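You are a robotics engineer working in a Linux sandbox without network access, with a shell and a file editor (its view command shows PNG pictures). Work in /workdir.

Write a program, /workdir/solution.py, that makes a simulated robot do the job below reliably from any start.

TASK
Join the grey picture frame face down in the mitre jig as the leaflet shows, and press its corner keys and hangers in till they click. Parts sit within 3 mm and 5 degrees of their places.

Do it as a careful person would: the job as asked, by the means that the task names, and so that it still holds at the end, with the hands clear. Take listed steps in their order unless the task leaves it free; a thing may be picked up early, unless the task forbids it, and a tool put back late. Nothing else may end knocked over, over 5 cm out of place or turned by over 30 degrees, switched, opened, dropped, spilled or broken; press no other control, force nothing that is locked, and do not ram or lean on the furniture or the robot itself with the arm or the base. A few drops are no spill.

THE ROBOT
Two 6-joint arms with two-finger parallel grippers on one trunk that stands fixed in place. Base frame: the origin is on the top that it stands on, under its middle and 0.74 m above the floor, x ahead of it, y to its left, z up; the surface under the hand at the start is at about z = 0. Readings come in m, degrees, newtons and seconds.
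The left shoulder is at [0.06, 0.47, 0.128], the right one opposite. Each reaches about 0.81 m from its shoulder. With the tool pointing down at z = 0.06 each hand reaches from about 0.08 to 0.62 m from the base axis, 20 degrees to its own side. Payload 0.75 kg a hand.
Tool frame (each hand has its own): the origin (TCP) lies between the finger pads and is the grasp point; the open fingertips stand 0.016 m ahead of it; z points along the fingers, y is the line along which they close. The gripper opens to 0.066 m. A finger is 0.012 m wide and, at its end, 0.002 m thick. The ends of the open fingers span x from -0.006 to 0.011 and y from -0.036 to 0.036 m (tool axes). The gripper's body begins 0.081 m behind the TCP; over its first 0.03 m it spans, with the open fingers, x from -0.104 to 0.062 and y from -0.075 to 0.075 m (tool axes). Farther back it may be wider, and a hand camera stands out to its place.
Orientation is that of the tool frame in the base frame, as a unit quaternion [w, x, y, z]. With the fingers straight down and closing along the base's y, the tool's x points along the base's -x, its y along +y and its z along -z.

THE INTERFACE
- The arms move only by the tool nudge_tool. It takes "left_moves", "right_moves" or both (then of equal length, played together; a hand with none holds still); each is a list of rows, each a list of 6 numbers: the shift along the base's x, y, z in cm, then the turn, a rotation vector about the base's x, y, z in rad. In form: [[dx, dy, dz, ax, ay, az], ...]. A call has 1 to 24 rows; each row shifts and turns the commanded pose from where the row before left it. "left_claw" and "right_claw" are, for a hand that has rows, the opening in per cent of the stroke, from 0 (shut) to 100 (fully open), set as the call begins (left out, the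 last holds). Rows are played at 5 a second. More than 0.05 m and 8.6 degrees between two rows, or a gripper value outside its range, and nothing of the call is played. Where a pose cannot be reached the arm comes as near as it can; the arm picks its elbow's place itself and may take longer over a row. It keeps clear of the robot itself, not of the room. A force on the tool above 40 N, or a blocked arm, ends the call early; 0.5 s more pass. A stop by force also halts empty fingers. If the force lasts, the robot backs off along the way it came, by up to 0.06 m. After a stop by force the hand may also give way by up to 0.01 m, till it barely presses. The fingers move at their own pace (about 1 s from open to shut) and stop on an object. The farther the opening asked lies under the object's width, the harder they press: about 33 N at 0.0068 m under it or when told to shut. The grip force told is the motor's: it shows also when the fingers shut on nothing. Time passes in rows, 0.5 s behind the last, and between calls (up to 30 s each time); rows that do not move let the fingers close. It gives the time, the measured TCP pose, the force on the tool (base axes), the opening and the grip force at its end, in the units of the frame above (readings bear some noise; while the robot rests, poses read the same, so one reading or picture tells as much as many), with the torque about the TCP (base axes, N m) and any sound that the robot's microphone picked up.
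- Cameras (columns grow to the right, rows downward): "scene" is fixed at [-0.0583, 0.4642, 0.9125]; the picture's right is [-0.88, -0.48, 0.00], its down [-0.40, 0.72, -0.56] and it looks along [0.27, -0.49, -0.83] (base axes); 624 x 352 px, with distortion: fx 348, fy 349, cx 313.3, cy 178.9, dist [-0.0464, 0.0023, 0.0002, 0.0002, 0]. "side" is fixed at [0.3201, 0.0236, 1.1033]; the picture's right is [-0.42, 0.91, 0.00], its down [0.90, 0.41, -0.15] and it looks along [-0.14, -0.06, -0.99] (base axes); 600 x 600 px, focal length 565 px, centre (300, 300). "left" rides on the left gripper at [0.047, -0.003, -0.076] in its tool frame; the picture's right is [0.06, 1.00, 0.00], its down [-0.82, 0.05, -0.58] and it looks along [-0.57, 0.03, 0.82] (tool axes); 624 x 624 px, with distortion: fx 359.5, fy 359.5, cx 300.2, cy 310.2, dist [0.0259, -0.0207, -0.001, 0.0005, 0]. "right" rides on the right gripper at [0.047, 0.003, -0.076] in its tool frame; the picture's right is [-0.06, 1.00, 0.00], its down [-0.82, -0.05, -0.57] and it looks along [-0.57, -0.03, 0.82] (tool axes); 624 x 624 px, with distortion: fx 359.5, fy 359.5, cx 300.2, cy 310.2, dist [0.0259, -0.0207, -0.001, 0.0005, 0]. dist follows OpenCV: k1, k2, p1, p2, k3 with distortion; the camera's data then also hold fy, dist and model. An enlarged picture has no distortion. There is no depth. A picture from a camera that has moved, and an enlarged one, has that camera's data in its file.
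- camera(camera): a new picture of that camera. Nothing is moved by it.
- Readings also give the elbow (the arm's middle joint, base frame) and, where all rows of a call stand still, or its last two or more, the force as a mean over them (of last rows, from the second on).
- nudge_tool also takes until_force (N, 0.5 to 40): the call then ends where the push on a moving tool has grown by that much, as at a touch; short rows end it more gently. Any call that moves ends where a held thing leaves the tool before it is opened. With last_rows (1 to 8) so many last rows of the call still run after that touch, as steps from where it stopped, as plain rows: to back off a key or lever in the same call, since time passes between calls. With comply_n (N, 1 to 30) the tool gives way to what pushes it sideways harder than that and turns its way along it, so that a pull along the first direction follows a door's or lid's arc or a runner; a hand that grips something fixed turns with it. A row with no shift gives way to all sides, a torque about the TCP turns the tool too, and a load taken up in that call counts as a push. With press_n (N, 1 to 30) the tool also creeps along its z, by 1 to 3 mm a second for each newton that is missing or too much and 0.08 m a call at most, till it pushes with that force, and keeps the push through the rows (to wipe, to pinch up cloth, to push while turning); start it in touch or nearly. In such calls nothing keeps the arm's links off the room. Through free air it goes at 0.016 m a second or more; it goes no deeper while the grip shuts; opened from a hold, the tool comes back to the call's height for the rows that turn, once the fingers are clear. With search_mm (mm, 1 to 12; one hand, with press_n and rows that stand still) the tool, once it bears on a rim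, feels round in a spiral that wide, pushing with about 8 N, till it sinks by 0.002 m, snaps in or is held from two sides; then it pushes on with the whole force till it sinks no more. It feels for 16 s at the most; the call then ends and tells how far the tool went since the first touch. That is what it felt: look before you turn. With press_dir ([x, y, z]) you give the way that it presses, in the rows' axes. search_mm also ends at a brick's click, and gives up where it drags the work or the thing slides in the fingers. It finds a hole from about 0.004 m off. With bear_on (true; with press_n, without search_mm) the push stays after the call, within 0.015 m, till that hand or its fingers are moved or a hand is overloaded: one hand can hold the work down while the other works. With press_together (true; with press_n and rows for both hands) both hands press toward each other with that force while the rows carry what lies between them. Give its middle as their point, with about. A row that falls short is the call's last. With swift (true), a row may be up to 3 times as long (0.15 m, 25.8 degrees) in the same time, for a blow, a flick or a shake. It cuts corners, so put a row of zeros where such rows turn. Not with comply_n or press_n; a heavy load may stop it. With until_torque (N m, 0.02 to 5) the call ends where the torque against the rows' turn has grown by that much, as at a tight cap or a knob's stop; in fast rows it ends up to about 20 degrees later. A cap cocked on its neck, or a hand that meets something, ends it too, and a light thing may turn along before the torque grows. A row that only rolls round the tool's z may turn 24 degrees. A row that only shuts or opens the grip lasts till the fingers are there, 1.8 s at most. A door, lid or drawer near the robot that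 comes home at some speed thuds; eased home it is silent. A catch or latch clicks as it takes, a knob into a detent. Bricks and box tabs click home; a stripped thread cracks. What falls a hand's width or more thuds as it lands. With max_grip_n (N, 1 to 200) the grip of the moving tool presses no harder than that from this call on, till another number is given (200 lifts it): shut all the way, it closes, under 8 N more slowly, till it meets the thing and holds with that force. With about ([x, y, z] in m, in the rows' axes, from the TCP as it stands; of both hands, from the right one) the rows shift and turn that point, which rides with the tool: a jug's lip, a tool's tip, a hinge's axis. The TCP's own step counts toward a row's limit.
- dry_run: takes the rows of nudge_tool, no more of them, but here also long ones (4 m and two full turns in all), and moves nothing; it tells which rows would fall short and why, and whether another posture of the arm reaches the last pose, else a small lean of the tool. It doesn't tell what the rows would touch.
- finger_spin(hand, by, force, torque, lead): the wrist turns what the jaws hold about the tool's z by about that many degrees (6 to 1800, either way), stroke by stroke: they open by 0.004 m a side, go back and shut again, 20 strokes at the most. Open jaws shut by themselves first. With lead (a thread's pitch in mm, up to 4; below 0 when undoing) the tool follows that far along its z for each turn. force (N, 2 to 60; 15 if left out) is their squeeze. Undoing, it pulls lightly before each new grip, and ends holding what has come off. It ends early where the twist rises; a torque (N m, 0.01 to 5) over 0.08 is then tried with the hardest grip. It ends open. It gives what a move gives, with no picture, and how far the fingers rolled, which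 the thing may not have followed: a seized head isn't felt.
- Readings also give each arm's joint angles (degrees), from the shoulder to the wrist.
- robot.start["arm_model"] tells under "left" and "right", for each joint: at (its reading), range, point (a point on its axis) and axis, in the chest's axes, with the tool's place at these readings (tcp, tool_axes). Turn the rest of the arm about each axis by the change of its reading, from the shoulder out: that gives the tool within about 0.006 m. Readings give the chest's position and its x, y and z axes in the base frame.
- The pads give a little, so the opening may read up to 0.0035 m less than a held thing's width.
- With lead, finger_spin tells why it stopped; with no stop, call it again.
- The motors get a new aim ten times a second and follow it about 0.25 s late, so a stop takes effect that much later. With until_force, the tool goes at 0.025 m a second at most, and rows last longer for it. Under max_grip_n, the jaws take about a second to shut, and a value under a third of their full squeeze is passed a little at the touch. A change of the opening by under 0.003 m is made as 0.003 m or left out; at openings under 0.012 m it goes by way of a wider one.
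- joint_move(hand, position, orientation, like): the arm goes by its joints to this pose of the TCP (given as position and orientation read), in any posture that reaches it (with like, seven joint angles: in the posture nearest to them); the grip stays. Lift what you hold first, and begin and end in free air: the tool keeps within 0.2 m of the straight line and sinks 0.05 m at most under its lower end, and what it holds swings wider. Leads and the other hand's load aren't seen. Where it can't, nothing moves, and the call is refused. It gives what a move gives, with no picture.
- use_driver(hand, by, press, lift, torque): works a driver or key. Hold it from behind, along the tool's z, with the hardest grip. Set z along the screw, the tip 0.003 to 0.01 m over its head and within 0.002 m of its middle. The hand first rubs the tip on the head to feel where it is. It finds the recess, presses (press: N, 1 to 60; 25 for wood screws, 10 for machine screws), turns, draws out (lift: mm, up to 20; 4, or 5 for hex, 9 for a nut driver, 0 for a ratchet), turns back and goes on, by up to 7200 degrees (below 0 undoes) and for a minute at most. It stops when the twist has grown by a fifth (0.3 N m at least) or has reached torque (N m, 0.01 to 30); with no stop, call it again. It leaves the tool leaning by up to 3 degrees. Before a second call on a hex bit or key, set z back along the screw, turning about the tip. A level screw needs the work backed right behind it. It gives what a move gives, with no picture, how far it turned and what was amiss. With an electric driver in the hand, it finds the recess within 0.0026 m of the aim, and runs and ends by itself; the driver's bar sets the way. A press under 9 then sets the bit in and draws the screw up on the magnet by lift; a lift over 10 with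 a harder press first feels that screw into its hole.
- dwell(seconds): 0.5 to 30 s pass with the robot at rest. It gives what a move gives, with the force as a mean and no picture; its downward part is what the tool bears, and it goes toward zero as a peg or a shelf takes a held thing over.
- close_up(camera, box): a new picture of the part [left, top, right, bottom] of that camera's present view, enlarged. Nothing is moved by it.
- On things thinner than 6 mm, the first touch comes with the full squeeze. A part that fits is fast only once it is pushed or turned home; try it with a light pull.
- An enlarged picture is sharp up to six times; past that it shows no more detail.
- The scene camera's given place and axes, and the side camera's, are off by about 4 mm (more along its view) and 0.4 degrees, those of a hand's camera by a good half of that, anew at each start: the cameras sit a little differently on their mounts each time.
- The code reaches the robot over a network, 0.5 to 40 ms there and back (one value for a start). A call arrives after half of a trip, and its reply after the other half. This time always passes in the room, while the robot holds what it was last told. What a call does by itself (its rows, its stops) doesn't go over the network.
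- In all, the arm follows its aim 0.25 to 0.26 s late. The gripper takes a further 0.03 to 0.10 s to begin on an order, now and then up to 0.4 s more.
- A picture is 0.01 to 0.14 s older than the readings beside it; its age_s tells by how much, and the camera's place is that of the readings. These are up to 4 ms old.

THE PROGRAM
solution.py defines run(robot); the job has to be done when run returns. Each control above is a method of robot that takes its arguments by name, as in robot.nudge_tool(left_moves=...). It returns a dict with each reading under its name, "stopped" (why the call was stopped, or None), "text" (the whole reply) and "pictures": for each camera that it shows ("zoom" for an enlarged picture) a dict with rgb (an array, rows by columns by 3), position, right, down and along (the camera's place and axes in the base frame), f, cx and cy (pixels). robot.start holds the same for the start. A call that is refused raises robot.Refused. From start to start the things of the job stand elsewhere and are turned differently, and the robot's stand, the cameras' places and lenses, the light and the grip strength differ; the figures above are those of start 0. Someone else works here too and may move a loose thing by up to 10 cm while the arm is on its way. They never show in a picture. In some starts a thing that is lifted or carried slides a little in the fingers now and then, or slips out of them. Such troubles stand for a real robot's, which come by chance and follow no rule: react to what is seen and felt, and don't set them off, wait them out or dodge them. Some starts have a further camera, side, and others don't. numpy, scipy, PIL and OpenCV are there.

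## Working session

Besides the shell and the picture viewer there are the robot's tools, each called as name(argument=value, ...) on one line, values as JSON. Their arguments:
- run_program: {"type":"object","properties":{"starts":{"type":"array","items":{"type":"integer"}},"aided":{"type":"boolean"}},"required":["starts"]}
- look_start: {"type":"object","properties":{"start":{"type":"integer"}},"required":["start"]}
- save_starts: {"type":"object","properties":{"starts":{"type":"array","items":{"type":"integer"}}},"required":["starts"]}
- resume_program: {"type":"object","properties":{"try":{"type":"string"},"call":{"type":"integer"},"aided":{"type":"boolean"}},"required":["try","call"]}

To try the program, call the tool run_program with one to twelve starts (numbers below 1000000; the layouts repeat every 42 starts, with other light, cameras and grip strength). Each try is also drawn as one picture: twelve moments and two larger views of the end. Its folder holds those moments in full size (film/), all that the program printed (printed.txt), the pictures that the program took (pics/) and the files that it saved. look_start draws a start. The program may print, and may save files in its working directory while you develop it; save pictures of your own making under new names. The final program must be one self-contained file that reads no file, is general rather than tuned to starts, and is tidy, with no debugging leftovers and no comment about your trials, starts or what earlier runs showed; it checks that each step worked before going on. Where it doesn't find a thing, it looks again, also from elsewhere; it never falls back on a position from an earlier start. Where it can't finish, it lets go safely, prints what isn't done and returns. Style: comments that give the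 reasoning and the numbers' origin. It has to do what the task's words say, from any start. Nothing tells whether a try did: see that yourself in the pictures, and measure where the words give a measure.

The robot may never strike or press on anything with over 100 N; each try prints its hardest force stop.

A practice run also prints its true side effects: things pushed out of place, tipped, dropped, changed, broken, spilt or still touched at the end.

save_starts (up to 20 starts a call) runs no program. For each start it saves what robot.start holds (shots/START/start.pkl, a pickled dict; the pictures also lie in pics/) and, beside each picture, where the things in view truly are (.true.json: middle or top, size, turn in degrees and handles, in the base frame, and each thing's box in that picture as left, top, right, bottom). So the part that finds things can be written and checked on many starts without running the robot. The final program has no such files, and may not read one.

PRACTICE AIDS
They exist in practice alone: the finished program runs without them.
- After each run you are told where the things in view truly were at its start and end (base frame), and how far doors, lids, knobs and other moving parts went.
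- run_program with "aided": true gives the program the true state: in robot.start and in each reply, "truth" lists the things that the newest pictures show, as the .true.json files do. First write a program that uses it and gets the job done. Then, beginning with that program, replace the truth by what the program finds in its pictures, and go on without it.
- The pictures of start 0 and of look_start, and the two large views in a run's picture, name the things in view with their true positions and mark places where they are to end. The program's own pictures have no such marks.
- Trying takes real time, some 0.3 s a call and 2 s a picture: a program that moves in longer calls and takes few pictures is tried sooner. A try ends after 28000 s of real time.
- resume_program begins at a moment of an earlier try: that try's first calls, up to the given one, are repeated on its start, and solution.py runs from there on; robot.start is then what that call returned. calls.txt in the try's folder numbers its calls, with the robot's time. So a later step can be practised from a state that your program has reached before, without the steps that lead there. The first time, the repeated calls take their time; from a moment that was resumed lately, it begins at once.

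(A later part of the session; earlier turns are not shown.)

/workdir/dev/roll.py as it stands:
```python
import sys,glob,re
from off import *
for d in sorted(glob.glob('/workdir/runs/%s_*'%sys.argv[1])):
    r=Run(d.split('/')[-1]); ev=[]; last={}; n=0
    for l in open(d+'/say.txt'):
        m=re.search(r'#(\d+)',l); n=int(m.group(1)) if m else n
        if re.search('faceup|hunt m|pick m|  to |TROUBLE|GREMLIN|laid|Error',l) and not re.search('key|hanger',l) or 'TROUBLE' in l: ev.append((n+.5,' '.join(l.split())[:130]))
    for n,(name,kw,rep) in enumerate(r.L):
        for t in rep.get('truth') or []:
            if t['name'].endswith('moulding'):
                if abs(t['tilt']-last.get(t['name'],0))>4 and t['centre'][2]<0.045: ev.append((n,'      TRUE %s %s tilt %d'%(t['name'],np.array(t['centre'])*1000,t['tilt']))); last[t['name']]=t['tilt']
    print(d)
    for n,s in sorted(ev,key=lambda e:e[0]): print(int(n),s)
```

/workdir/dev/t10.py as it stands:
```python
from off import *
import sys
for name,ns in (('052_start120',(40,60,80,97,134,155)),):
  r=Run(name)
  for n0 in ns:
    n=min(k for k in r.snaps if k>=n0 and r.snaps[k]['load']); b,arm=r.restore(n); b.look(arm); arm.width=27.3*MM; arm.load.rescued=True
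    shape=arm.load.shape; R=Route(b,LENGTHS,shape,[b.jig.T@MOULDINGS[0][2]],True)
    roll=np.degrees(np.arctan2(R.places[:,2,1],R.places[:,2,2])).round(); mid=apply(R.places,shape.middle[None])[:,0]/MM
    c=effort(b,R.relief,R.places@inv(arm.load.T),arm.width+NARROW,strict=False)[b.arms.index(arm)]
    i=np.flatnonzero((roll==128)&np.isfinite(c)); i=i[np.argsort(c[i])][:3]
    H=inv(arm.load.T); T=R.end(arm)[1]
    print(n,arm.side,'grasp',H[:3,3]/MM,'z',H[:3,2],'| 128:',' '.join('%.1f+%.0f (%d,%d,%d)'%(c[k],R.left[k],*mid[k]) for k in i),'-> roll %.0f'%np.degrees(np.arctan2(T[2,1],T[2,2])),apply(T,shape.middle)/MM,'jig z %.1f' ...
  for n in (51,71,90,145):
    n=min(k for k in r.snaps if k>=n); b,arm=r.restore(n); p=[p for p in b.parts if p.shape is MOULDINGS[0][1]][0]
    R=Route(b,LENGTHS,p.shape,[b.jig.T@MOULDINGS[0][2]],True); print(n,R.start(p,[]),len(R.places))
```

```bash
cd /workdir; cat src/50_arm.py; cat src/40_chain.py
```

```text
# ----------------------------------------------------------------------------- moving an arm

# The hand pointing straight down, with its camera towards the robot.
DOWN = np.diag([-1.0, 1.0, -1.0])
HAND = np.eye(4)


def outlet(hand):
    """The steepest way up that runs along the jaws' faces, so that they clear what lies between them."""
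    return unit(Z - hand[2, 1] * hand[:3, 1])


class Arm:
    """One arm. Friction leaves each joint a dead band, which every move takes up beforehand."""

    # How far the shoulder, the elbow and two wrist joints hang under their aims for each m of leverage,
    # fitted to where long moves end.
    DROOP = np.array([2.9, 1.0, 4.0, 4.0]) * DEG
    SUBSETS = np.array(list(itertools.product((1, 0), repeat=6))[:-1])

    def __init__(self, robot, side, calibration):
        self.robot, self.side, self.calibration = robot, side, calibration
        self.chain = calibration.chains[side]
        self.tips = inv(MOUNTS[side]) @ TIP  # the hand's frame in the camera's
        self.slack = np.zeros(6)  # how far each joint's aim lies beyond where it stands
        self.load, self.width = None, 0  # the part in the fingers, and the opening at which they met it
        self.table = None  # the table top's tones in this arm's camera
        self.clicked = self.short = False  # whether a click was heard, and whether a row fell short
        self.blocked = []  # postures that the robot could not take without meeting itself
        self.read(robot.start)

    def read(self, reply):
        """The joint angles are worked out from the tool's pose, which is given more finely than they are."""
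        w, *axis = reply[self.side + "_orientation"]
        tool = pose(reply[self.side + "_position"], Rotation.from_quat([*axis, w]).as_matrix())
        self.q = self.chain.joints(tool, least_bend=2 * DEG)
        if abs(abs(reply[self.side + "_joint angles"][3]) - self.q[2] / DEG) > 4: say('  ELBOW', reply[self.side + "_joint angles"], self.q / DEG)  #DBG
        self.opening = reply[self.side + "_opening"]
        self.force = np.array(reply[self.side + "_contact_force"])

    def camera(self, q=None):
        return self.calibration.camera(self.side, self.q if q is None else q)

    def hand(self, q=None):
        return self.camera(q) @ self.tips

    def joints(self, hand):
        return self.calibration.joints(self.side, hand @ inv(self.tips))

    def view(self, picture):
        """The picture as a view from where the arm now stands, with the fingers blanked out."""
        view = View(picture)
        view.arm, view.q, view.pose, view.table = self, self.q, self.camera(), self.table
        view.valid[view.silhouette([solid * MM for solid in fingers(self.opening)], self.tips, 5)] = 0
        return view

    def find_fingers(self, pictures):
        """Measures where the open fingers stand in front of the camera.

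        Taking each pixel's brightest over several pictures leaves them dark on a light ground."""
        view = View(dict(pictures[0], rgb=np.max([picture["rgb"] for picture in pictures], axis=0)))
        wedges = Shape(fingers(self.opening)[::2], 1)
        view.valid *= view.silhouette([wedges.points[wedges.points[:, 2] > -32 * MM]], self.tips, 15)
        dark = np.clip((self.table[0] - 0.5 - view.tones[..., 0]) * 2, 0, 1)
        fit = fit_edges(view, wedges, self.tips, spread(3, 0.3, inv(self.tips)), mask=cv2.GaussianBlur(dark, (0, 0), 1))
        say('    fingers', self.side, '%.2f' % fit.score, difference(fit.T, self.tips) / np.r_[[MM] * 3, [DEG] * 3])  #DBG
        self.tips = fit.T

    def jacobian(self, local):
        """The change of the frame local (given in the hand's frame) for a turn of each joint."""
        now = self.hand() @ local
        return np.array([difference(T @ local, now) for T in self.hand(self.q + 1e-5 * np.eye(6))]).T / 1e-5

    def band(self, q):
        """Half of each joint's dead band, measured by small moves; the shoulder's grows with its load."""
        return np.array([0.19, 0.55 + 1.3 * self.chain.leverage(q)[0], 0.3, 0.14, 0.2, 0.16]) * DEG

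    def strain(self, q):
        return self.chain.strain(q) + sum(8 * np.exp(-(norm(q - other) / (25 * DEG)) ** 2) for other in self.blocked)

    def play(self, aims, opening=None):
        """Plays the joint aims as rows, then two still rows, in which the joints creep to rest."""
        rows, aims = [], np.array(aims)
        poses = self.chain.forward(aims - self.chain.leverage(aims) * self.DROOP @ np.eye(6)[1:5])
        for A, B in zip(poses, poses[1:]):
            row = np.r_[100 * (B - A)[:3, 3], rotvec(B[:3, :3] @ A[:3, :3].T)]
            count = 1 + int(max(norm(row[:3]) / 4.5, norm(row[3:]) / (8 * DEG)))
            rows += [(row / count).tolist()] * count
        rows += [[0.0] * 6] * 2
        claw = {} if opening is None else {self.side + "_claw": float(np.clip(100 * opening / STROKE, 0, 100))}
        for first in range(0, len(rows), 24):
            stopped = self.nudge(rows[first:first + 24], **claw)
            if stopped:
                raise Trouble(f"the {self.side} arm was {stopped}")

    def nudge(self, rows, **options):
        reply = self.robot.nudge_tool(**{self.side + "_moves": rows}, **options)
        self.read(reply)
        self.clicked |= any(sound in str(reply.get("heard")) for sound in ("snap", "click"))
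        self.short |= "out of reach" in reply["text"]
        hear(reply)  #DBG
        if reply["stopped"]:
            self.slack = np.zeros(6)
        return reply["stopped"]

    def drive(self, path, opening=None, learn=0.5):
        """Takes the joints along a path, each with the lead that gets it over its dead band.

        The share learn of the miss is put down to a shift of the bands, which is given; the rest is chance."""
        start, band = self.q, self.band(path[-1])
        aims, lead = [start + self.slack], np.clip(self.slack, -band, band)
        for last, goal in zip([start, *path], path):
            lead = np.where(abs(goal - last) > 0.01 * DEG, np.sign(goal - last) * band, lead)
            aims.append(goal + lead)
        self.short = False
        self.play(aims, opening)
        # Where a row falls short, the aim stays behind with the hand.
        shift = max(learn, self.short) * (path[-1] - self.q)
        self.slack = aims[-1] - self.q - shift
        if self.short: say('  SHORT', (self.hand(path[-1]) - self.hand())[:3, 3] / MM, self.q / DEG)  #DBG
        if self.short and norm((self.hand(path[-1]) - self.hand())[:3, 3]) > 7 * MM:
            self.blocked.append(path[-1])
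            raise Trouble(f"the {self.side} arm can't reach that pose")
        return shift

    def grip(self, opening):
        """Sets the jaws, and waits till they have come to rest."""
        start = self.q
        self.play([start], opening)
        for _ in range(4):
            before = self.opening
            self.play([start])
            if abs(self.opening - before) < 0.2 * MM:
                break
        self.slack = self.slack + start - self.q

    def settle(self, local, goal, tolerance, tries=8, learn=0.5):
        """Brings the frame local (in the hand's frame) to goal, within six tolerances (mm, degrees).

        Each aim is some 0.4 mm and 0.1 degrees off by chance, which a joint left in its dead band doesn't
        follow, so each step uses the joints that promise the least error. If the aim runs 8 mm (10 N)
        ahead of the hand, something is in the way and the push is taken back. Gives the error left."""
        scale, pushed = np.r_[[MM] * 3, [DEG] * 3], np.zeros(6)
        for attempt in range(tries + 1):
            error = difference(goal, self.hand() @ local) / scale
            J = self.jacobian(local) / scale[:, None]
            say('      settle', attempt, error, '%.1f' % norm(J[:3] @ pushed), self.force)  #DBG
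            if norm(J[:3] @ pushed) > 8:
                self.slack = self.slack + pushed
                self.drive([self.q], learn=0)
                break
            if (abs(error) < tolerance).all() or attempt == tries:
                break
            chance = np.c_[np.linalg.inv(self.jacobian(HAND)) * scale * np.repeat([0.4, 0.1], 3),
                           0.12 * np.diag(self.band(self.q))]
            J, wanted = J / np.c_[tolerance] * self.SUBSETS[:, None], error / tolerance
            steps = np.linalg.pinv(J) @ wanted * self.SUBSETS
            cost = norm((J @ steps[..., None])[..., 0] - wanted) ** 2 + ((J @ chance) ** 2).sum((1, 2))
            step = steps[cost.argmin()] if norm(error[:3]) < 12 else self.joints(goal @ inv(local)) - self.q
            pushed += self.drive([self.q + step], learn=learn)
        return error

    def lift(self, height, way=Z):
        steps = np.linspace(0, height, 2 + int(height / (10 * MM)))[1:]
        self.drive(self.chain.within(self.joints(shifted(self.hand(), np.outer(steps, way)))))

    def twist(self, point, rise):
        """Turns to and fro nine times about the upright through point, rising as it goes."""
        turns = np.radians(np.tile([10, 20, 30, 20, 10, 0, -10, -20, -30, -20, -10, 0], 9))
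        way = pose(point + np.outer(np.linspace(0, rise, len(turns)), Z), about(Z, turns)) @ pose(-point) @ self.hand()
        self.drive(self.chain.within(self.joints(way)))

    def seek(self):
        """Feels in a 4 mm spiral for the holes under the part that is held, then pushes it in with 22 N,
        which with the joints' friction stays short of the stop at 40 N."""
        start = self.hand()  #DBG
        self.nudge([[0.0] * 6] * 4, press_n=22, search_mm=4, press_dir=[0, 0, -1])
        self.slack = np.zeros(6)
        say('  seek', (self.hand() - start)[:3, 3] / MM, self.force, self.clicked)  #DBG

    def press(self):
        """Pushes straight down till it has clicked and lies firm, or with 35 N: a push fit takes up to 25 N
        and the joints' friction the rest. The soft arm adds 1 to 3 N for each mm that its aim goes lower.

        Tells whether the full force was reached."""
        self.clicked, start = False, self.hand()
        self.drive([self.joints(shifted(start, -3 * MM * Z))], learn=0)
        aim = self.q + self.slack
        down = self.joints(shifted(self.hand(), -3 * MM * Z)) - self.joints(self.hand())
        try:
            for _ in range(20):
                if self.force[2] >= (20 if self.clicked else 35) or (start - self.hand())[2, 3] > 16 * MM:
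                    break
                self.play([aim, aim + down])
                aim = aim + down
                say('      press', (self.hand() - start)[:3, 3] / MM, self.force, self.clicked)  #DBG
        except Trouble:  # the robot's own stop at 40 N has ended the push
            return True
        firm = self.force[2] >= 35
        self.play([aim, self.q])
        self.slack = np.zeros(6)
        return firm

    def points(self, opening):
        """Points all over the hand and what it holds."""
        held = [apply(self.load.T, self.load.shape.corners), apply(self.load.T, self.load.shape.points[::4])] \
            if self.load else []
        return np.vstack([*hand_points(opening), *held])

    def crowding(self, points):
        """A cost for each set of the hand's points near the camera pole or the arm's own turret. The robot
        stops them some 15 mm from the one's axis and 85 mm from the other's."""
        turret = (points - self.chain.shoulder) * [1, 1, 0] + np.maximum(points - self.chain.shoulder, 0) * Z
        room = np.minimum(norm(points[..., :2]) - 15 * MM, norm(turret) - 85 * MM).min(-1)
        return np.clip(8 - room / (2.5 * MM), 0, 20)

    def travel(self, goal, relief, opening=None):
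        """Straight up, over the relief with 20 mm to spare, and straight down to the hand pose goal."""
        end = self.joints(goal)
        way = self.hand(np.linspace(self.q, end, 30))
        length = norm(np.diff(way[:, :3, 3], axis=0)).sum()
        turn = sum(angle(inv(A) @ B) for A, B in zip(way, way[1:]))
        way = self.hand(np.linspace(self.q, end, 2 + int(max(length / (30 * MM), turn / (6.5 * DEG)))))
        points = np.vstack([self.points(self.opening), *hand_points(opening or self.opening)])
        heights, raised = way[:, 2, 3], way
        for _ in range(3):  # the joints' limits bend a raised path, which may then have to go higher still
            heights = heights - np.minimum(relief.clearance(raised, points, 20) - 20 * MM, 0)
            heights = np.minimum(np.maximum.accumulate(heights), np.maximum.accumulate(heights[::-1])[::-1])
            path = self.chain.within(self.joints(shifted(way, np.outer(heights - way[:, 2, 3], Z))))
            raised = self.hand(path)
        rise, fall = heights[0] - way[0, 2, 3], heights[-1] - way[-1, 2, 3]
        if rise > MM:
            self.lift(rise)
        self.drive(path[1:], opening, 0.8)
        if fall > MM:
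            steps = np.linspace(fall, 0, 2 + int(fall / (15 * MM)))[1:]
            self.drive(self.chain.within(self.joints(shifted(goal, np.outer(steps, Z)))))

    def viewpoint(self, point, distance, relief, avoid, side):
        """A hand pose that shows point between the open fingers, from as near the direction side as is easy.

        It keeps away from the camera poses in avoid. Gives its cost too."""
        outward = unit((point - self.chain.shoulder) * [1, 1, 0])
        R = (about(np.cross(outward, Z), np.radians([0, 15, 30, 45]))[:, None, None]
             @ about(Z, np.radians(np.arange(0, 360, 20)))[:, None]
             @ about(Y, np.radians([-10, 5, 20])) @ DOWN).reshape(-1, 3, 3)
        sight = unit(self.tips[:3, 3] - 0.01 * Y)
        hands = pose(point - R @ apply(inv(self.tips), sight * distance), R)
        q = self.joints(hands)
        slant = np.arccos(np.minimum(-R @ self.tips[:3, :3].T @ sight @ side, 1))
        cost = self.strain(q) + (slant / (25 * DEG)) ** 2 + 0.15 * norm(q - self.q) + 0.1 * q[:, 5] ** 2
        points = self.points(STROKE)
        cost += np.where(relief.clearance(hands, points, 20) < 20 * MM, np.inf, self.crowding(apply(hands, points)))
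        for camera in avoid:
            other = camera @ self.tips
            apart = norm((hands - other)[:, :3, 3]) / 0.1 + norm((hands - other)[:, :3, 1])
            cost += 2 * np.exp(-apart ** 2)
        return hands[np.argmin(cost)], cost.min()


# ----------------------------------------------------------------------------- an arm's geometry

class Chain:
    """Waist, shoulder, elbow and a three-axis wrist, sized from the robot's own description.

    The left arm is the right one's mirror image; here the angles of both count the same way."""

    def __init__(self, start, side):
        model = start["arm_model"][side]
        _, shoulder, _, elbow, _, wrist, _ = np.array(model["point"])
        self.shoulder = shoulder + start["chest position"]
        self.upper, self.fore = norm(elbow - shoulder), norm(wrist - elbow)
        self.hand = norm(model["tcp"] - wrist)
        # The upper arm is cranked: at a reading of zero it leans forward by this much.
        outward = np.cross(model["axis"][1], Z) @ (elbow - shoulder)
        self.crank = np.arctan2(outward, (elbow - shoulder)[2]) - model["at"][1] * DEG
        self.limits = np.delete(model["range"], 2, axis=0) * DEG

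    def links(self, q):
        """The tool's pose at joint angles q (one set or many), the elbow's place and the wrist's."""
        waist = about(Z, q[..., 0])
        elbow = self.shoulder + (waist @ about(Y, q[..., 1] + self.crank))[..., 2] * self.upper
        forearm = waist @ about(Y, q[..., 1] + q[..., 2])
        wrist = elbow + forearm[..., 2] * self.fore
        R = forearm @ about(Z, q[..., 3]) @ about(Y, q[..., 4]) @ about(Z, q[..., 5])
        return pose(wrist + R[..., 2] * self.hand, R), elbow, wrist

    def forward(self, q):
        return self.links(q)[0]

    def joints(self, T, least_bend=16 * DEG):
        """The elbow-up angles for a tool pose (or many). Where that is too far, the elbow still keeps its
        least bend: once straight, it may fold the wrong way."""
        x, y, z = np.moveaxis(T[..., :3, 3] - T[..., :3, 2] * self.hand - self.shoulder, -1, 0)
        bend = np.arccos(np.clip((x * x + y * y + z * z - self.upper ** 2 - self.fore ** 2)
                                 / (2 * self.upper * self.fore), -1, np.cos(least_bend)))
        lean = np.arctan2(np.hypot(x, y), z) - np.arctan2(self.fore * np.sin(bend),
                                                          self.upper + self.fore * np.cos(bend))
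        waist = np.arctan2(y, x)
        W = (about(Z, waist) @ about(Y, lean + bend)).swapaxes(-1, -2) @ T[..., :3, :3]
        return np.stack([waist, lean - self.crank, bend + self.crank, np.arctan2(W[..., 1, 2], W[..., 0, 2]),
                         np.arccos(np.clip(W[..., 2, 2], -1, 1)), np.arctan2(W[..., 2, 1], -W[..., 2, 0])], -1)

    def within(self, q):
        """The nearest angles that leave room for the joints' offsets and dead bands."""
        return np.clip(q, self.limits[:, 0] + 3 * DEG, self.limits[:, 1] - 3 * DEG)

    def leverage(self, q):
        """How far (m) the arm's weight hangs out from the shoulder, the elbow and two wrist axes."""
        T, elbow, wrist = self.links(q)
        outward = about(Z, q[..., 0])[..., 0]
        forearm = about(Z, q[..., 0]) @ about(Y, q[..., 1] + q[..., 2])
        pitch_axis = (forearm @ about(Z, q[..., 3]))[..., 1]
        hang = 0.09 * T[..., :3, 2]
        turning = np.cross(hang, -Z)
        return np.stack([((wrist + hang / 2 - self.shoulder) * outward).sum(-1),
                         ((wrist + hang / 2 - elbow) * outward).sum(-1),
                         (turning * forearm[..., 2]).sum(-1), (turning * pitch_axis).sum(-1)], -1)

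    def strain(self, q):
        """A cost for postures near a limit or a straight wrist, infinite at them; for a stretched arm, whose
        elbow turns small errors of the aim into large ones of height; and for a forearm near the camera
        pole, which the robot stops some 45 mm from its axis."""
        room = np.minimum(np.minimum(q - self.limits[:, 0], self.limits[:, 1] - q).min(-1), q[..., 4] - 12 * DEG)
        bend = q[..., 2] - self.crank
        cost = (10 * DEG / np.maximum(room, DEG)) ** 2 + (28 * DEG / np.maximum(bend, DEG)) ** 4
        pole = norm(np.linspace(*self.links(q)[1:], 9)[..., :2]).min(0)
        cost += np.clip((75 * MM - pole) / (3 * MM), 0, 20)
        return np.where((room > 6 * DEG) & (bend > 19 * DEG), cost, np.inf)
```

```bash
cd /workdir; cat src/25_models.py; cd dev; python roll.py 052
```

```text
# ----------------------------------------------------------------------------- the things
# All sizes are in mm, measured by fitting these shapes to enlarged pictures of the things.

SIGNS = list(itertools.product((1, -1), (1, -1)))


def moulding(length, drilled):
    """x runs along it, y towards the rebate, and z = 0 is its back, where the holes are."""
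    def mitred(y0, y1):
        return [(s * (length / 2 - 14 - y), y) for s in (1, -1) for y in (y0, y1)]
    holes = [((s * (length / 2 - 36), -3, 0), 3.75) for s in (1, -1)]
    holes += [((s * 16, -3, 0), 2.7) for s in (1, -1) if drilled]
    return Shape([prism(mitred(-14, 8), (-20, 0)), prism(mitred(8, 14), (-20, -8))], 2.5, holes)


def stop(x, y, top):
    """One of the jig's orange stops; its chamfer leads a moulding in from 2.5 mm off."""
    (x0, x1), (y0, y1) = sorted(x), sorted(y)
    return box(x, y, (14, top - 4)) + box((x0 + 2.5, x1 - 2.5), (y0 + 2.5, y1 - 2.5), (top,))


JIG = Shape([s for a, b in SIGNS for s in (stop((a * 90.4, a * 102.4), (b * 70.4, b * 132.4), 27),
                                           stop((a * 40.4, a * 90.4), (b * 120.4, b * 132.4), 27),
                                           stop((a * 39.4, a * 61.4), (b * 69.4, b * 91.4), 24))],
            3, bulk=[box((-115, 115), (-145, 145), (0, 14))])

# The leaflet's steps 2 to 5: name, shape, and place in the jig, with the long edge outward.
MOULDINGS = [("drilled long moulding", moulding(240, True), placed(76, 0, 34, 90)),
             ("plain long moulding", moulding(240, False), placed(-76, 0, 34, -90)),
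             ("drilled short moulding", moulding(180, True), placed(0, 106, 34, 180)),
             ("plain short moulding", moulding(180, False), placed(0, -106, 34, 0))]

# A key's origin is its outer corner, a hanger's its middle; z = 0 rests on the frame's back.
# The key's edges are bevelled, so its outline is that of a body 0.45 mm thinner each way.
KEY_PINS, HANGER_PINS = np.array([(32, 7, 0), (7, 32, 0)]), np.array([(16, 0, 0), (-16, 0, 0)])
KEY = Shape([prism(rounded(39, 14, 3.75), (0.45, 8.55)), prism(rounded(14, 39, 3.75), (0.45, 8.55)),
             *(turned(x, y, [(3.45, 0.45), (3.45, -6.2), (2.5, -8.7)]) for x, y, _ in KEY_PINS)], 1.3)
HANGER = Shape([box((-21, 21), (-4.8, 4.8), (6.25, 8.3)),
                *(box((s * 21, s * 11.2), (-4.8, 4.8), (0, 6.25)) for s in (1, -1)),
                *(turned(x, y, [(2.4, 0), (2.4, -6.1), (1.3, -8.6)]) for x, y, _ in HANGER_PINS)], 1.2)

MOULDING_BOARD = Shape([box((-135, 135), (-125, 125), (0, 6))], 4)
KEY_BLOCKS, HANGER_BLOCKS = list(itertools.product((8, -72), (57.5, -38))), [(80.5, 55), (80.5, -40)]
FITTINGS_BOARD = Shape(
    [box((-115, 115), (-100, 100), (0, 6)),
     *(box((x - 24, x + 24), (y - 24, y + 24), (6, 17)) for x, y in KEY_BLOCKS),
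     *(box((x - 7, x + 7), (y - 24, y + 24), (6, 17)) for x, y in HANGER_BLOCKS)], 3,
    [*(((x + s, y + s, 17), 4.2) for x, y in KEY_BLOCKS for s in (12.5, -12.5)),
     *(((x, y + s, 17), 3.2) for x, y in HANGER_BLOCKS for s in (16, -16))])

# The leaflet's origin is the middle of its foot; it leans back by 30 degrees.
LEAFLET = Shape([[(x + back, y, z) for x, z in ((0, 1), (152, 265)) for back in (0, 2) for y in (-210, 210)]], 6)

# The robot's own standing parts, in the base frame: the camera pole's foot and the arms' bases.
STANDS = Shape([turned(0, 0, [(55, 0), (55, 45), (35, 130)]),
                *(turned(60, y, profile) for y in (470, -470)
                  for profile in ([(110, 0), (110, 15)], [(65, 0), (65, 190)]))], 20)

# The hand's frame has the tool's axes, and its origin midway between the two fingertips.
TIP = placed(3, 0, 16)
STROKE = 66 * MM
# The cameras' given places in the tool's frame.
MOUNTS = {"left": pose(np.array([47, -2.8, -76]) * MM, rot(np.array([-28.08, -26.44, 83.63]) * DEG)),
          "right": pose(np.array([47, 2.8, -76]) * MM, rot(np.array([-26.88, -28.54, 90.22]) * DEG))}


def finger(side):
    """A wedge, 10 mm wide at its tip; side is the sign of its y."""
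    def section(back):
        return box((-5 - 0.357 * back, 5 + 0.196 * back),
                   (side * 0.098 * back, side * (1.66 + 0.448 * back)), (-back,))
    across = side * 6, side * 33
    return section(0) + section(66), box((-25, 20), across, (-54,)) + box((-28, 30), across, (-66, -84))


def fingers(opening):
    return [np.add(solid, (0, side * opening / MM / 2, 0)) for side in (1, -1) for solid in finger(side)]


# The rest of the hand: the fingers' rail, the camera, the housing opposite it, and the wrist.
HAND_BODY = [box((-30, 28), (-75, 75), (-97, -118)), box((35, 59), (-14, 14), (-84, -110)),
             box((-107, -30), (-24, 24), (-108, -150)), box((-38, 32), (-35, 35), (-118, -240))]
/workdir/runs/052_start120
0       TRUE drilled long moulding [232.0 304.0  16.0] tilt 180
18 hunt moulding [238.8 315.7 4.5] 4
21 faceup 0.78/0.47/0.65 [237.5 304.1 10.4] [ 0.0 -0.0 -1.0] 0.1212270596855339
23 faceup 0.75/0.51/0.64 [248.8 315.9 8.9] [ 0.0 0.0 -1.0] 0.1212270596855339
27 hunt moulding [239.3 305.0 14.9] 4
27 faceup 0.87/0.77/1.00 [239.4 306.4 14.1] [ 0.0 -0.0 -1.0] 0.1212270596855339
31 pick moulding [239.4 306.4 14.1] cost 19.9 0 88 0
34 pick moulding [241.4 306.9 12.1] cost 18.9 0 88 0
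42 to rest [133.4 -7.1 0.0] [ 127.3 -127.3 -0.0] hand z [-0.0 -0.0 -1.0] x -0.0
51 pick moulding [134.9 -5.0 7.1] cost 60.2 1 101 0
54 pick moulding [134.2 1.8 6.2] cost 59.2 1 101 0
62 to rest [132.1 -47.4 1.7] [-126.5 127.0 0.7] hand z [-0.0 -0.0 -1.0] x -0.0
71 pick moulding [132.3 -48.6 5.1] cost 22.2 0 88 0
75 pick moulding [131.4 -58.0 6.3] cost 21.3 0 88 0
82 to rest [135.0 232.4 0.0] [ 127.3 -127.3 -0.0] hand z [-0.0 0.0 -1.0] x 0.0
90 pick moulding [136.7 235.0 6.4] cost 16.7 0 88 0
92 pick moulding [136.5 233.9 6.7] cost 15.7 0 88 0
99 to rest [299.2 -9.2 25.0] [96.2 96.2 46.9] hand z [ 0.8 -0.0 -0.6] x -0.0
103       TRUE drilled long moulding [288.0 -13.0  43.0] tilt 128
106       TRUE drilled long moulding [287.0 -13.0  31.0] tilt 123
108       TRUE drilled long moulding [285.0 -13.0  31.0] tilt 116
111       TRUE drilled long moulding [275.0 -13.0  28.0] tilt 90
111 hunt moulding [286.7 -8.8 30.6] 1
111 faceup 0.78/0.89/0.58 [305.5 -12.4 19.2] [ 0.0 -0.0 -1.0] 0.1212270596855339
115 faceup 0.91/0.11/0.50 [302.7 -8.2 5.7] [ 0.0 0.0 -1.0] 0.1212270596855339
117 faceup 0.85/0.69/0.48 [308.4 -14.8 19.0] [-0.0 -0.0 -1.0] 0.1212270596855339
121 hunt moulding [305.5 -12.4 19.2] 3
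123 faceup 0.82/0.52/0.88 [306.7 -12.7 21.1] [ 0.0 -0.0 -1.0] 0.1212270596855339
126 pick moulding [306.7 -12.7 21.1] cost 19.6 1 88 0
128 pick moulding [305.1 -9.2 20.2] cost 18.6 1 88 0
133       TRUE drilled long moulding [303.0 -12.0  24.0] tilt 180
136 to rest [131.4 -48.0 0.0] [127.3 127.3 0.0] hand z [ 0.0 0.0 -1.0] x -0.0
145 pick moulding [131.7 -49.0 5.2] cost 22.2 0 89 0
150 pick moulding [131.1 -57.2 6.8] cost 21.3 0 89 0
157 to rest [142.5 231.8 11.0] [96.2 96.2 46.9] hand z [ 0.8 0.0 -0.6] x 0.0
161       TRUE drilled long moulding [124.0 235.0  30.0] tilt 128
165       TRUE drilled long moulding [119.0 232.0  17.0] tilt 118
168       TRUE drilled long moulding [106.0 232.0  14.0] tilt 90
168 hunt moulding [129.6 231.5 15.3] 1
174 faceup 0.72/0.49/0.94 [112.7 234.7 13.8] [-0.0 1.0 0.0] 0.1212270596855339
177 pick moulding [112.7 234.7 13.8] cost 9.9 0 71 0
179 pick moulding [111.8 231.6 12.6] cost 8.9 0 71 0
186 to rest [125.2 -48.6 24.0] [ 35.2 -35.2 -84.9] hand z [-0.7 0.0 -0.7] x -0.0
188 TROUBLE the left arm was stopped in row 24 (left hand): the arm was blocked; the commanded pose is now the measured one
188 to rest [298.5 -50.9 38.0] [35.2 35.2 84.9] hand z [ 0.7 -0.0 -0.7] x -0.0
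193       TRUE drilled long moulding [289.0 -47.0  42.0] tilt 46
196       TRUE drilled long moulding [287.0 -48.0  30.0] tilt 30
199       TRUE drilled long moulding [278.0 -48.0  28.0] tilt 20
201       TRUE drilled long moulding [274.0 -48.0  24.0] tilt 0
201 hunt moulding [283.1 -50.1 27.2] 1
205 pick moulding [276.3 -48.0 23.5] cost 0.7 1 4 0
208 pick moulding [276.3 -48.4 23.9] cost -0.3 1 4 0
215 to drilled long moulding [367.8 -31.6 34.0] [ 0.0 0.0 89.3] hand z [ 0.0 -0.0 -1.0] x 0.0
227 laid [0.6 0.1 0.7]
```

```bash
cd /workdir; cat dev/off.py; cd dev; time python t10.py
```

```text
"""Offline bench: restore the state before a look and run the present code on the logged picture."""
import glob,pickle,cv2,numpy as np,types,os
src=''.join(open(f).read() for f in sorted(glob.glob('/workdir/src/*.py')))
LOG=[]
def say(*a): LOG.append(' '.join(map(str,a)))
hear=stage=debug=snapshot=lambda *a:None
exec(compile(src,'src','exec'),globals())
np.set_printoptions(precision=1,suppress=True,linewidth=190,floatmode='fixed')
SH=[m[1] for m in MOULDINGS]+[KEY,HANGER,JIG,MOULDING_BOARD,FITTINGS_BOARD]; KD=[LENGTHS]*4+[KEYS,HANGERS,JIGS,BOARDS,BOARDS]
def pk(f):
    out=[]
    with open(f,'rb') as h:
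        while True:
            try: out.append(pickle.load(h))
            except (EOFError,pickle.UnpicklingError): return out
class Run:
    def __init__(s,name):
        s.name=name; d='/workdir/runs/'+name; s.L=pk(d+'/log.pkl'); s.snaps={x['n']:x for x in pk(d+'/snap.pkl')}; s.start=s.L[0][2]
    def picture(s,n):
        p=dict(next(iter(s.L[n][2]['pictures'].values()))); p['rgb']=cv2.imdecode(p['rgb'],1); return p
    def truth(s,n):
        while not s.L[n][2].get('truth'): n-=1
        return s.L[n][2]['truth']
    def restore(s,n):
        x=s.snaps[n]; b=Bench(s); b.picture=lambda arm:s.picture(n)
        def th(d):
            t=Thing(KD[d['shape']],SH[d['shape']],d['T'],d['cov']); t.anchor=d['anchor']; t.camera=d['vpose']; t.home=d.get('home',False); return t
        b.landmarks=[th(d) for d in x['landmarks']]; b.parts=[th(d) for d in x['parts']]; c=b.calibration
        for t in b.landmarks: c.add(t,t.T)
        c.state,c.cov,c.doubt,c.seen_from=x['state'].copy(),x['cov'].copy(),x['doubt'],dict(x['seen']); b.fixed[1:]=[(LEAFLET,T) for T in x['leaf']]
        b.fallen={k for k in KD if k.name in x.get('fallen',())}
        arm=next(a for a in b.arms if a.side==x['side']); arm.q,arm.opening,arm.tips,arm.table=x['q'],x['opening'],x['tips'],x['table']
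        arm.load=x['load'] and th(x['load']); return b,arm
    def nearest(s,n,b,thing,T):
        """true thing nearest to pose T, and the error in the jig's frame (mm), yaw error, tilt and true tilt"""
        jig=[t for t in s.start['truth'] if t['name']=='mitre jig'][0]; J=placed(*(np.array(jig['centre'][:2])*1000),0,jig['yaw']+90); T=J@inv(b.jig.T)@T
        m=apply(T,thing.shape.middle); c=[u for u in s.truth(n) if u['name'].endswith(thing.kind.name)]
        if not c: return None
        u=min(c,key=lambda u:norm(m-u['centre']))
        return u,(m-u['centre'])/MM,(np.degrees(np.arctan2(T[1,0],T[0,0]))-u['yaw']+90)%180-90,np.degrees(np.arccos(np.clip(T[2,2],-1,1)))
def crop(view,shape,Ts,size=300,mask=None,gain=1.5,label=''):
    c=view.project(apply(Ts[0],shape.middle)); r=max(shape.radius*view.f/apply(Ts[0],shape.middle)[2]*1.25,30); k=size/2/r
    M=np.array([[k,0,size/2-k*c[0]],[0,k,size/2-k*c[1]]])
    im=np.clip(view.rgb[:,:,::-1]*gain,0,255).astype('u1') if mask is None else np.repeat((mask*200*np.maximum(view.valid,.4)).astype('u1')[...,None],3,2)
    im=cv2.warpAffine(im,M,(size,size),flags=cv2.INTER_CUBIC)
    for T,col in zip(Ts,[(0,255,0),(255,0,255),(255,255,0)]):
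        for u in visible_edges(view,shape,T)[1]@M[:,:2].T+M[:,2]: cv2.circle(im,(int(round(u[0]*16)),int(round(u[1]*16))),10,col,-1,cv2.LINE_AA,4)
    cv2.putText(im,label,(2,14),0,0.45,(0,255,255),1); return im
from dbg import sheet
42 left grasp [-1.3  0.2 -4.7] z [0.0 0.0 1.0] | 128: 13.8+11 (134,152,17) 13.8+11 (135,192,17) 13.8+11 (134,112,17) -> roll 180 [293.0 -28.6  24.0] jig z 0.0
62 right grasp [20.2  0.1 -5.2] z [0.0 0.0 1.0] | 128: 11.0+11 (130,-167,17) 11.0+11 (131,-127,17) 11.0+11 (130,-207,17) -> roll 180 [292.3 -29.2  24.0] jig z 0.0
82 left grasp [-0.6  0.2 -4.4] z [-0.0  0.0  1.0] | 128: 14.0+11 (134,152,17) 14.0+11 (134,192,17) 14.0+11 (133,112,17) -> roll 180 [292.4 -29.3  24.0] jig z 0.0
99 left grasp [-0.2  0.2 -5.8] z [-0.0  0.0  1.0] | 128: 7.2+11 (133,150,17) 7.2+11 (133,190,17) 7.3+11 (132,110,17) -> roll 128 [290.8 -11.5  31.2] jig z 0.0
136 right grasp [-0.8 -0.0 -4.3] z [0.0 0.0 1.0] | 128: 16.3+11 (129,-168,17) 16.3+11 (129,-208,17) 16.3+11 (291,-30,31) -> roll 180 [291.5 -30.1  24.0] jig z 0.0
157 left grasp [ 0.3 -0.1 -7.2] z [0.0 0.0 1.0] | 128: 3.4+11 (133,191,17) 3.4+11 (134,231,17) 3.6+11 (291,-29,31) -> roll 128 [291.3 -30.0  31.2] jig z 0.0
51 (np.float64(15.750211090436917), (np.int64(1), np.int64(89), np.int64(0))) 19
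71 (np.float64(15.724470002583356), (np.int64(1), np.int64(89), np.int64(0))) 33
90 (np.float64(16.36799642484923), (np.int64(0), np.int64(88), np.int64(0))) 103
145 (np.float64(15.605012559966319), (np.int64(1), np.int64(88), np.int64(0))) 33
real	0m12.451s
user	0m11.642s
sys	0m0.522s
```

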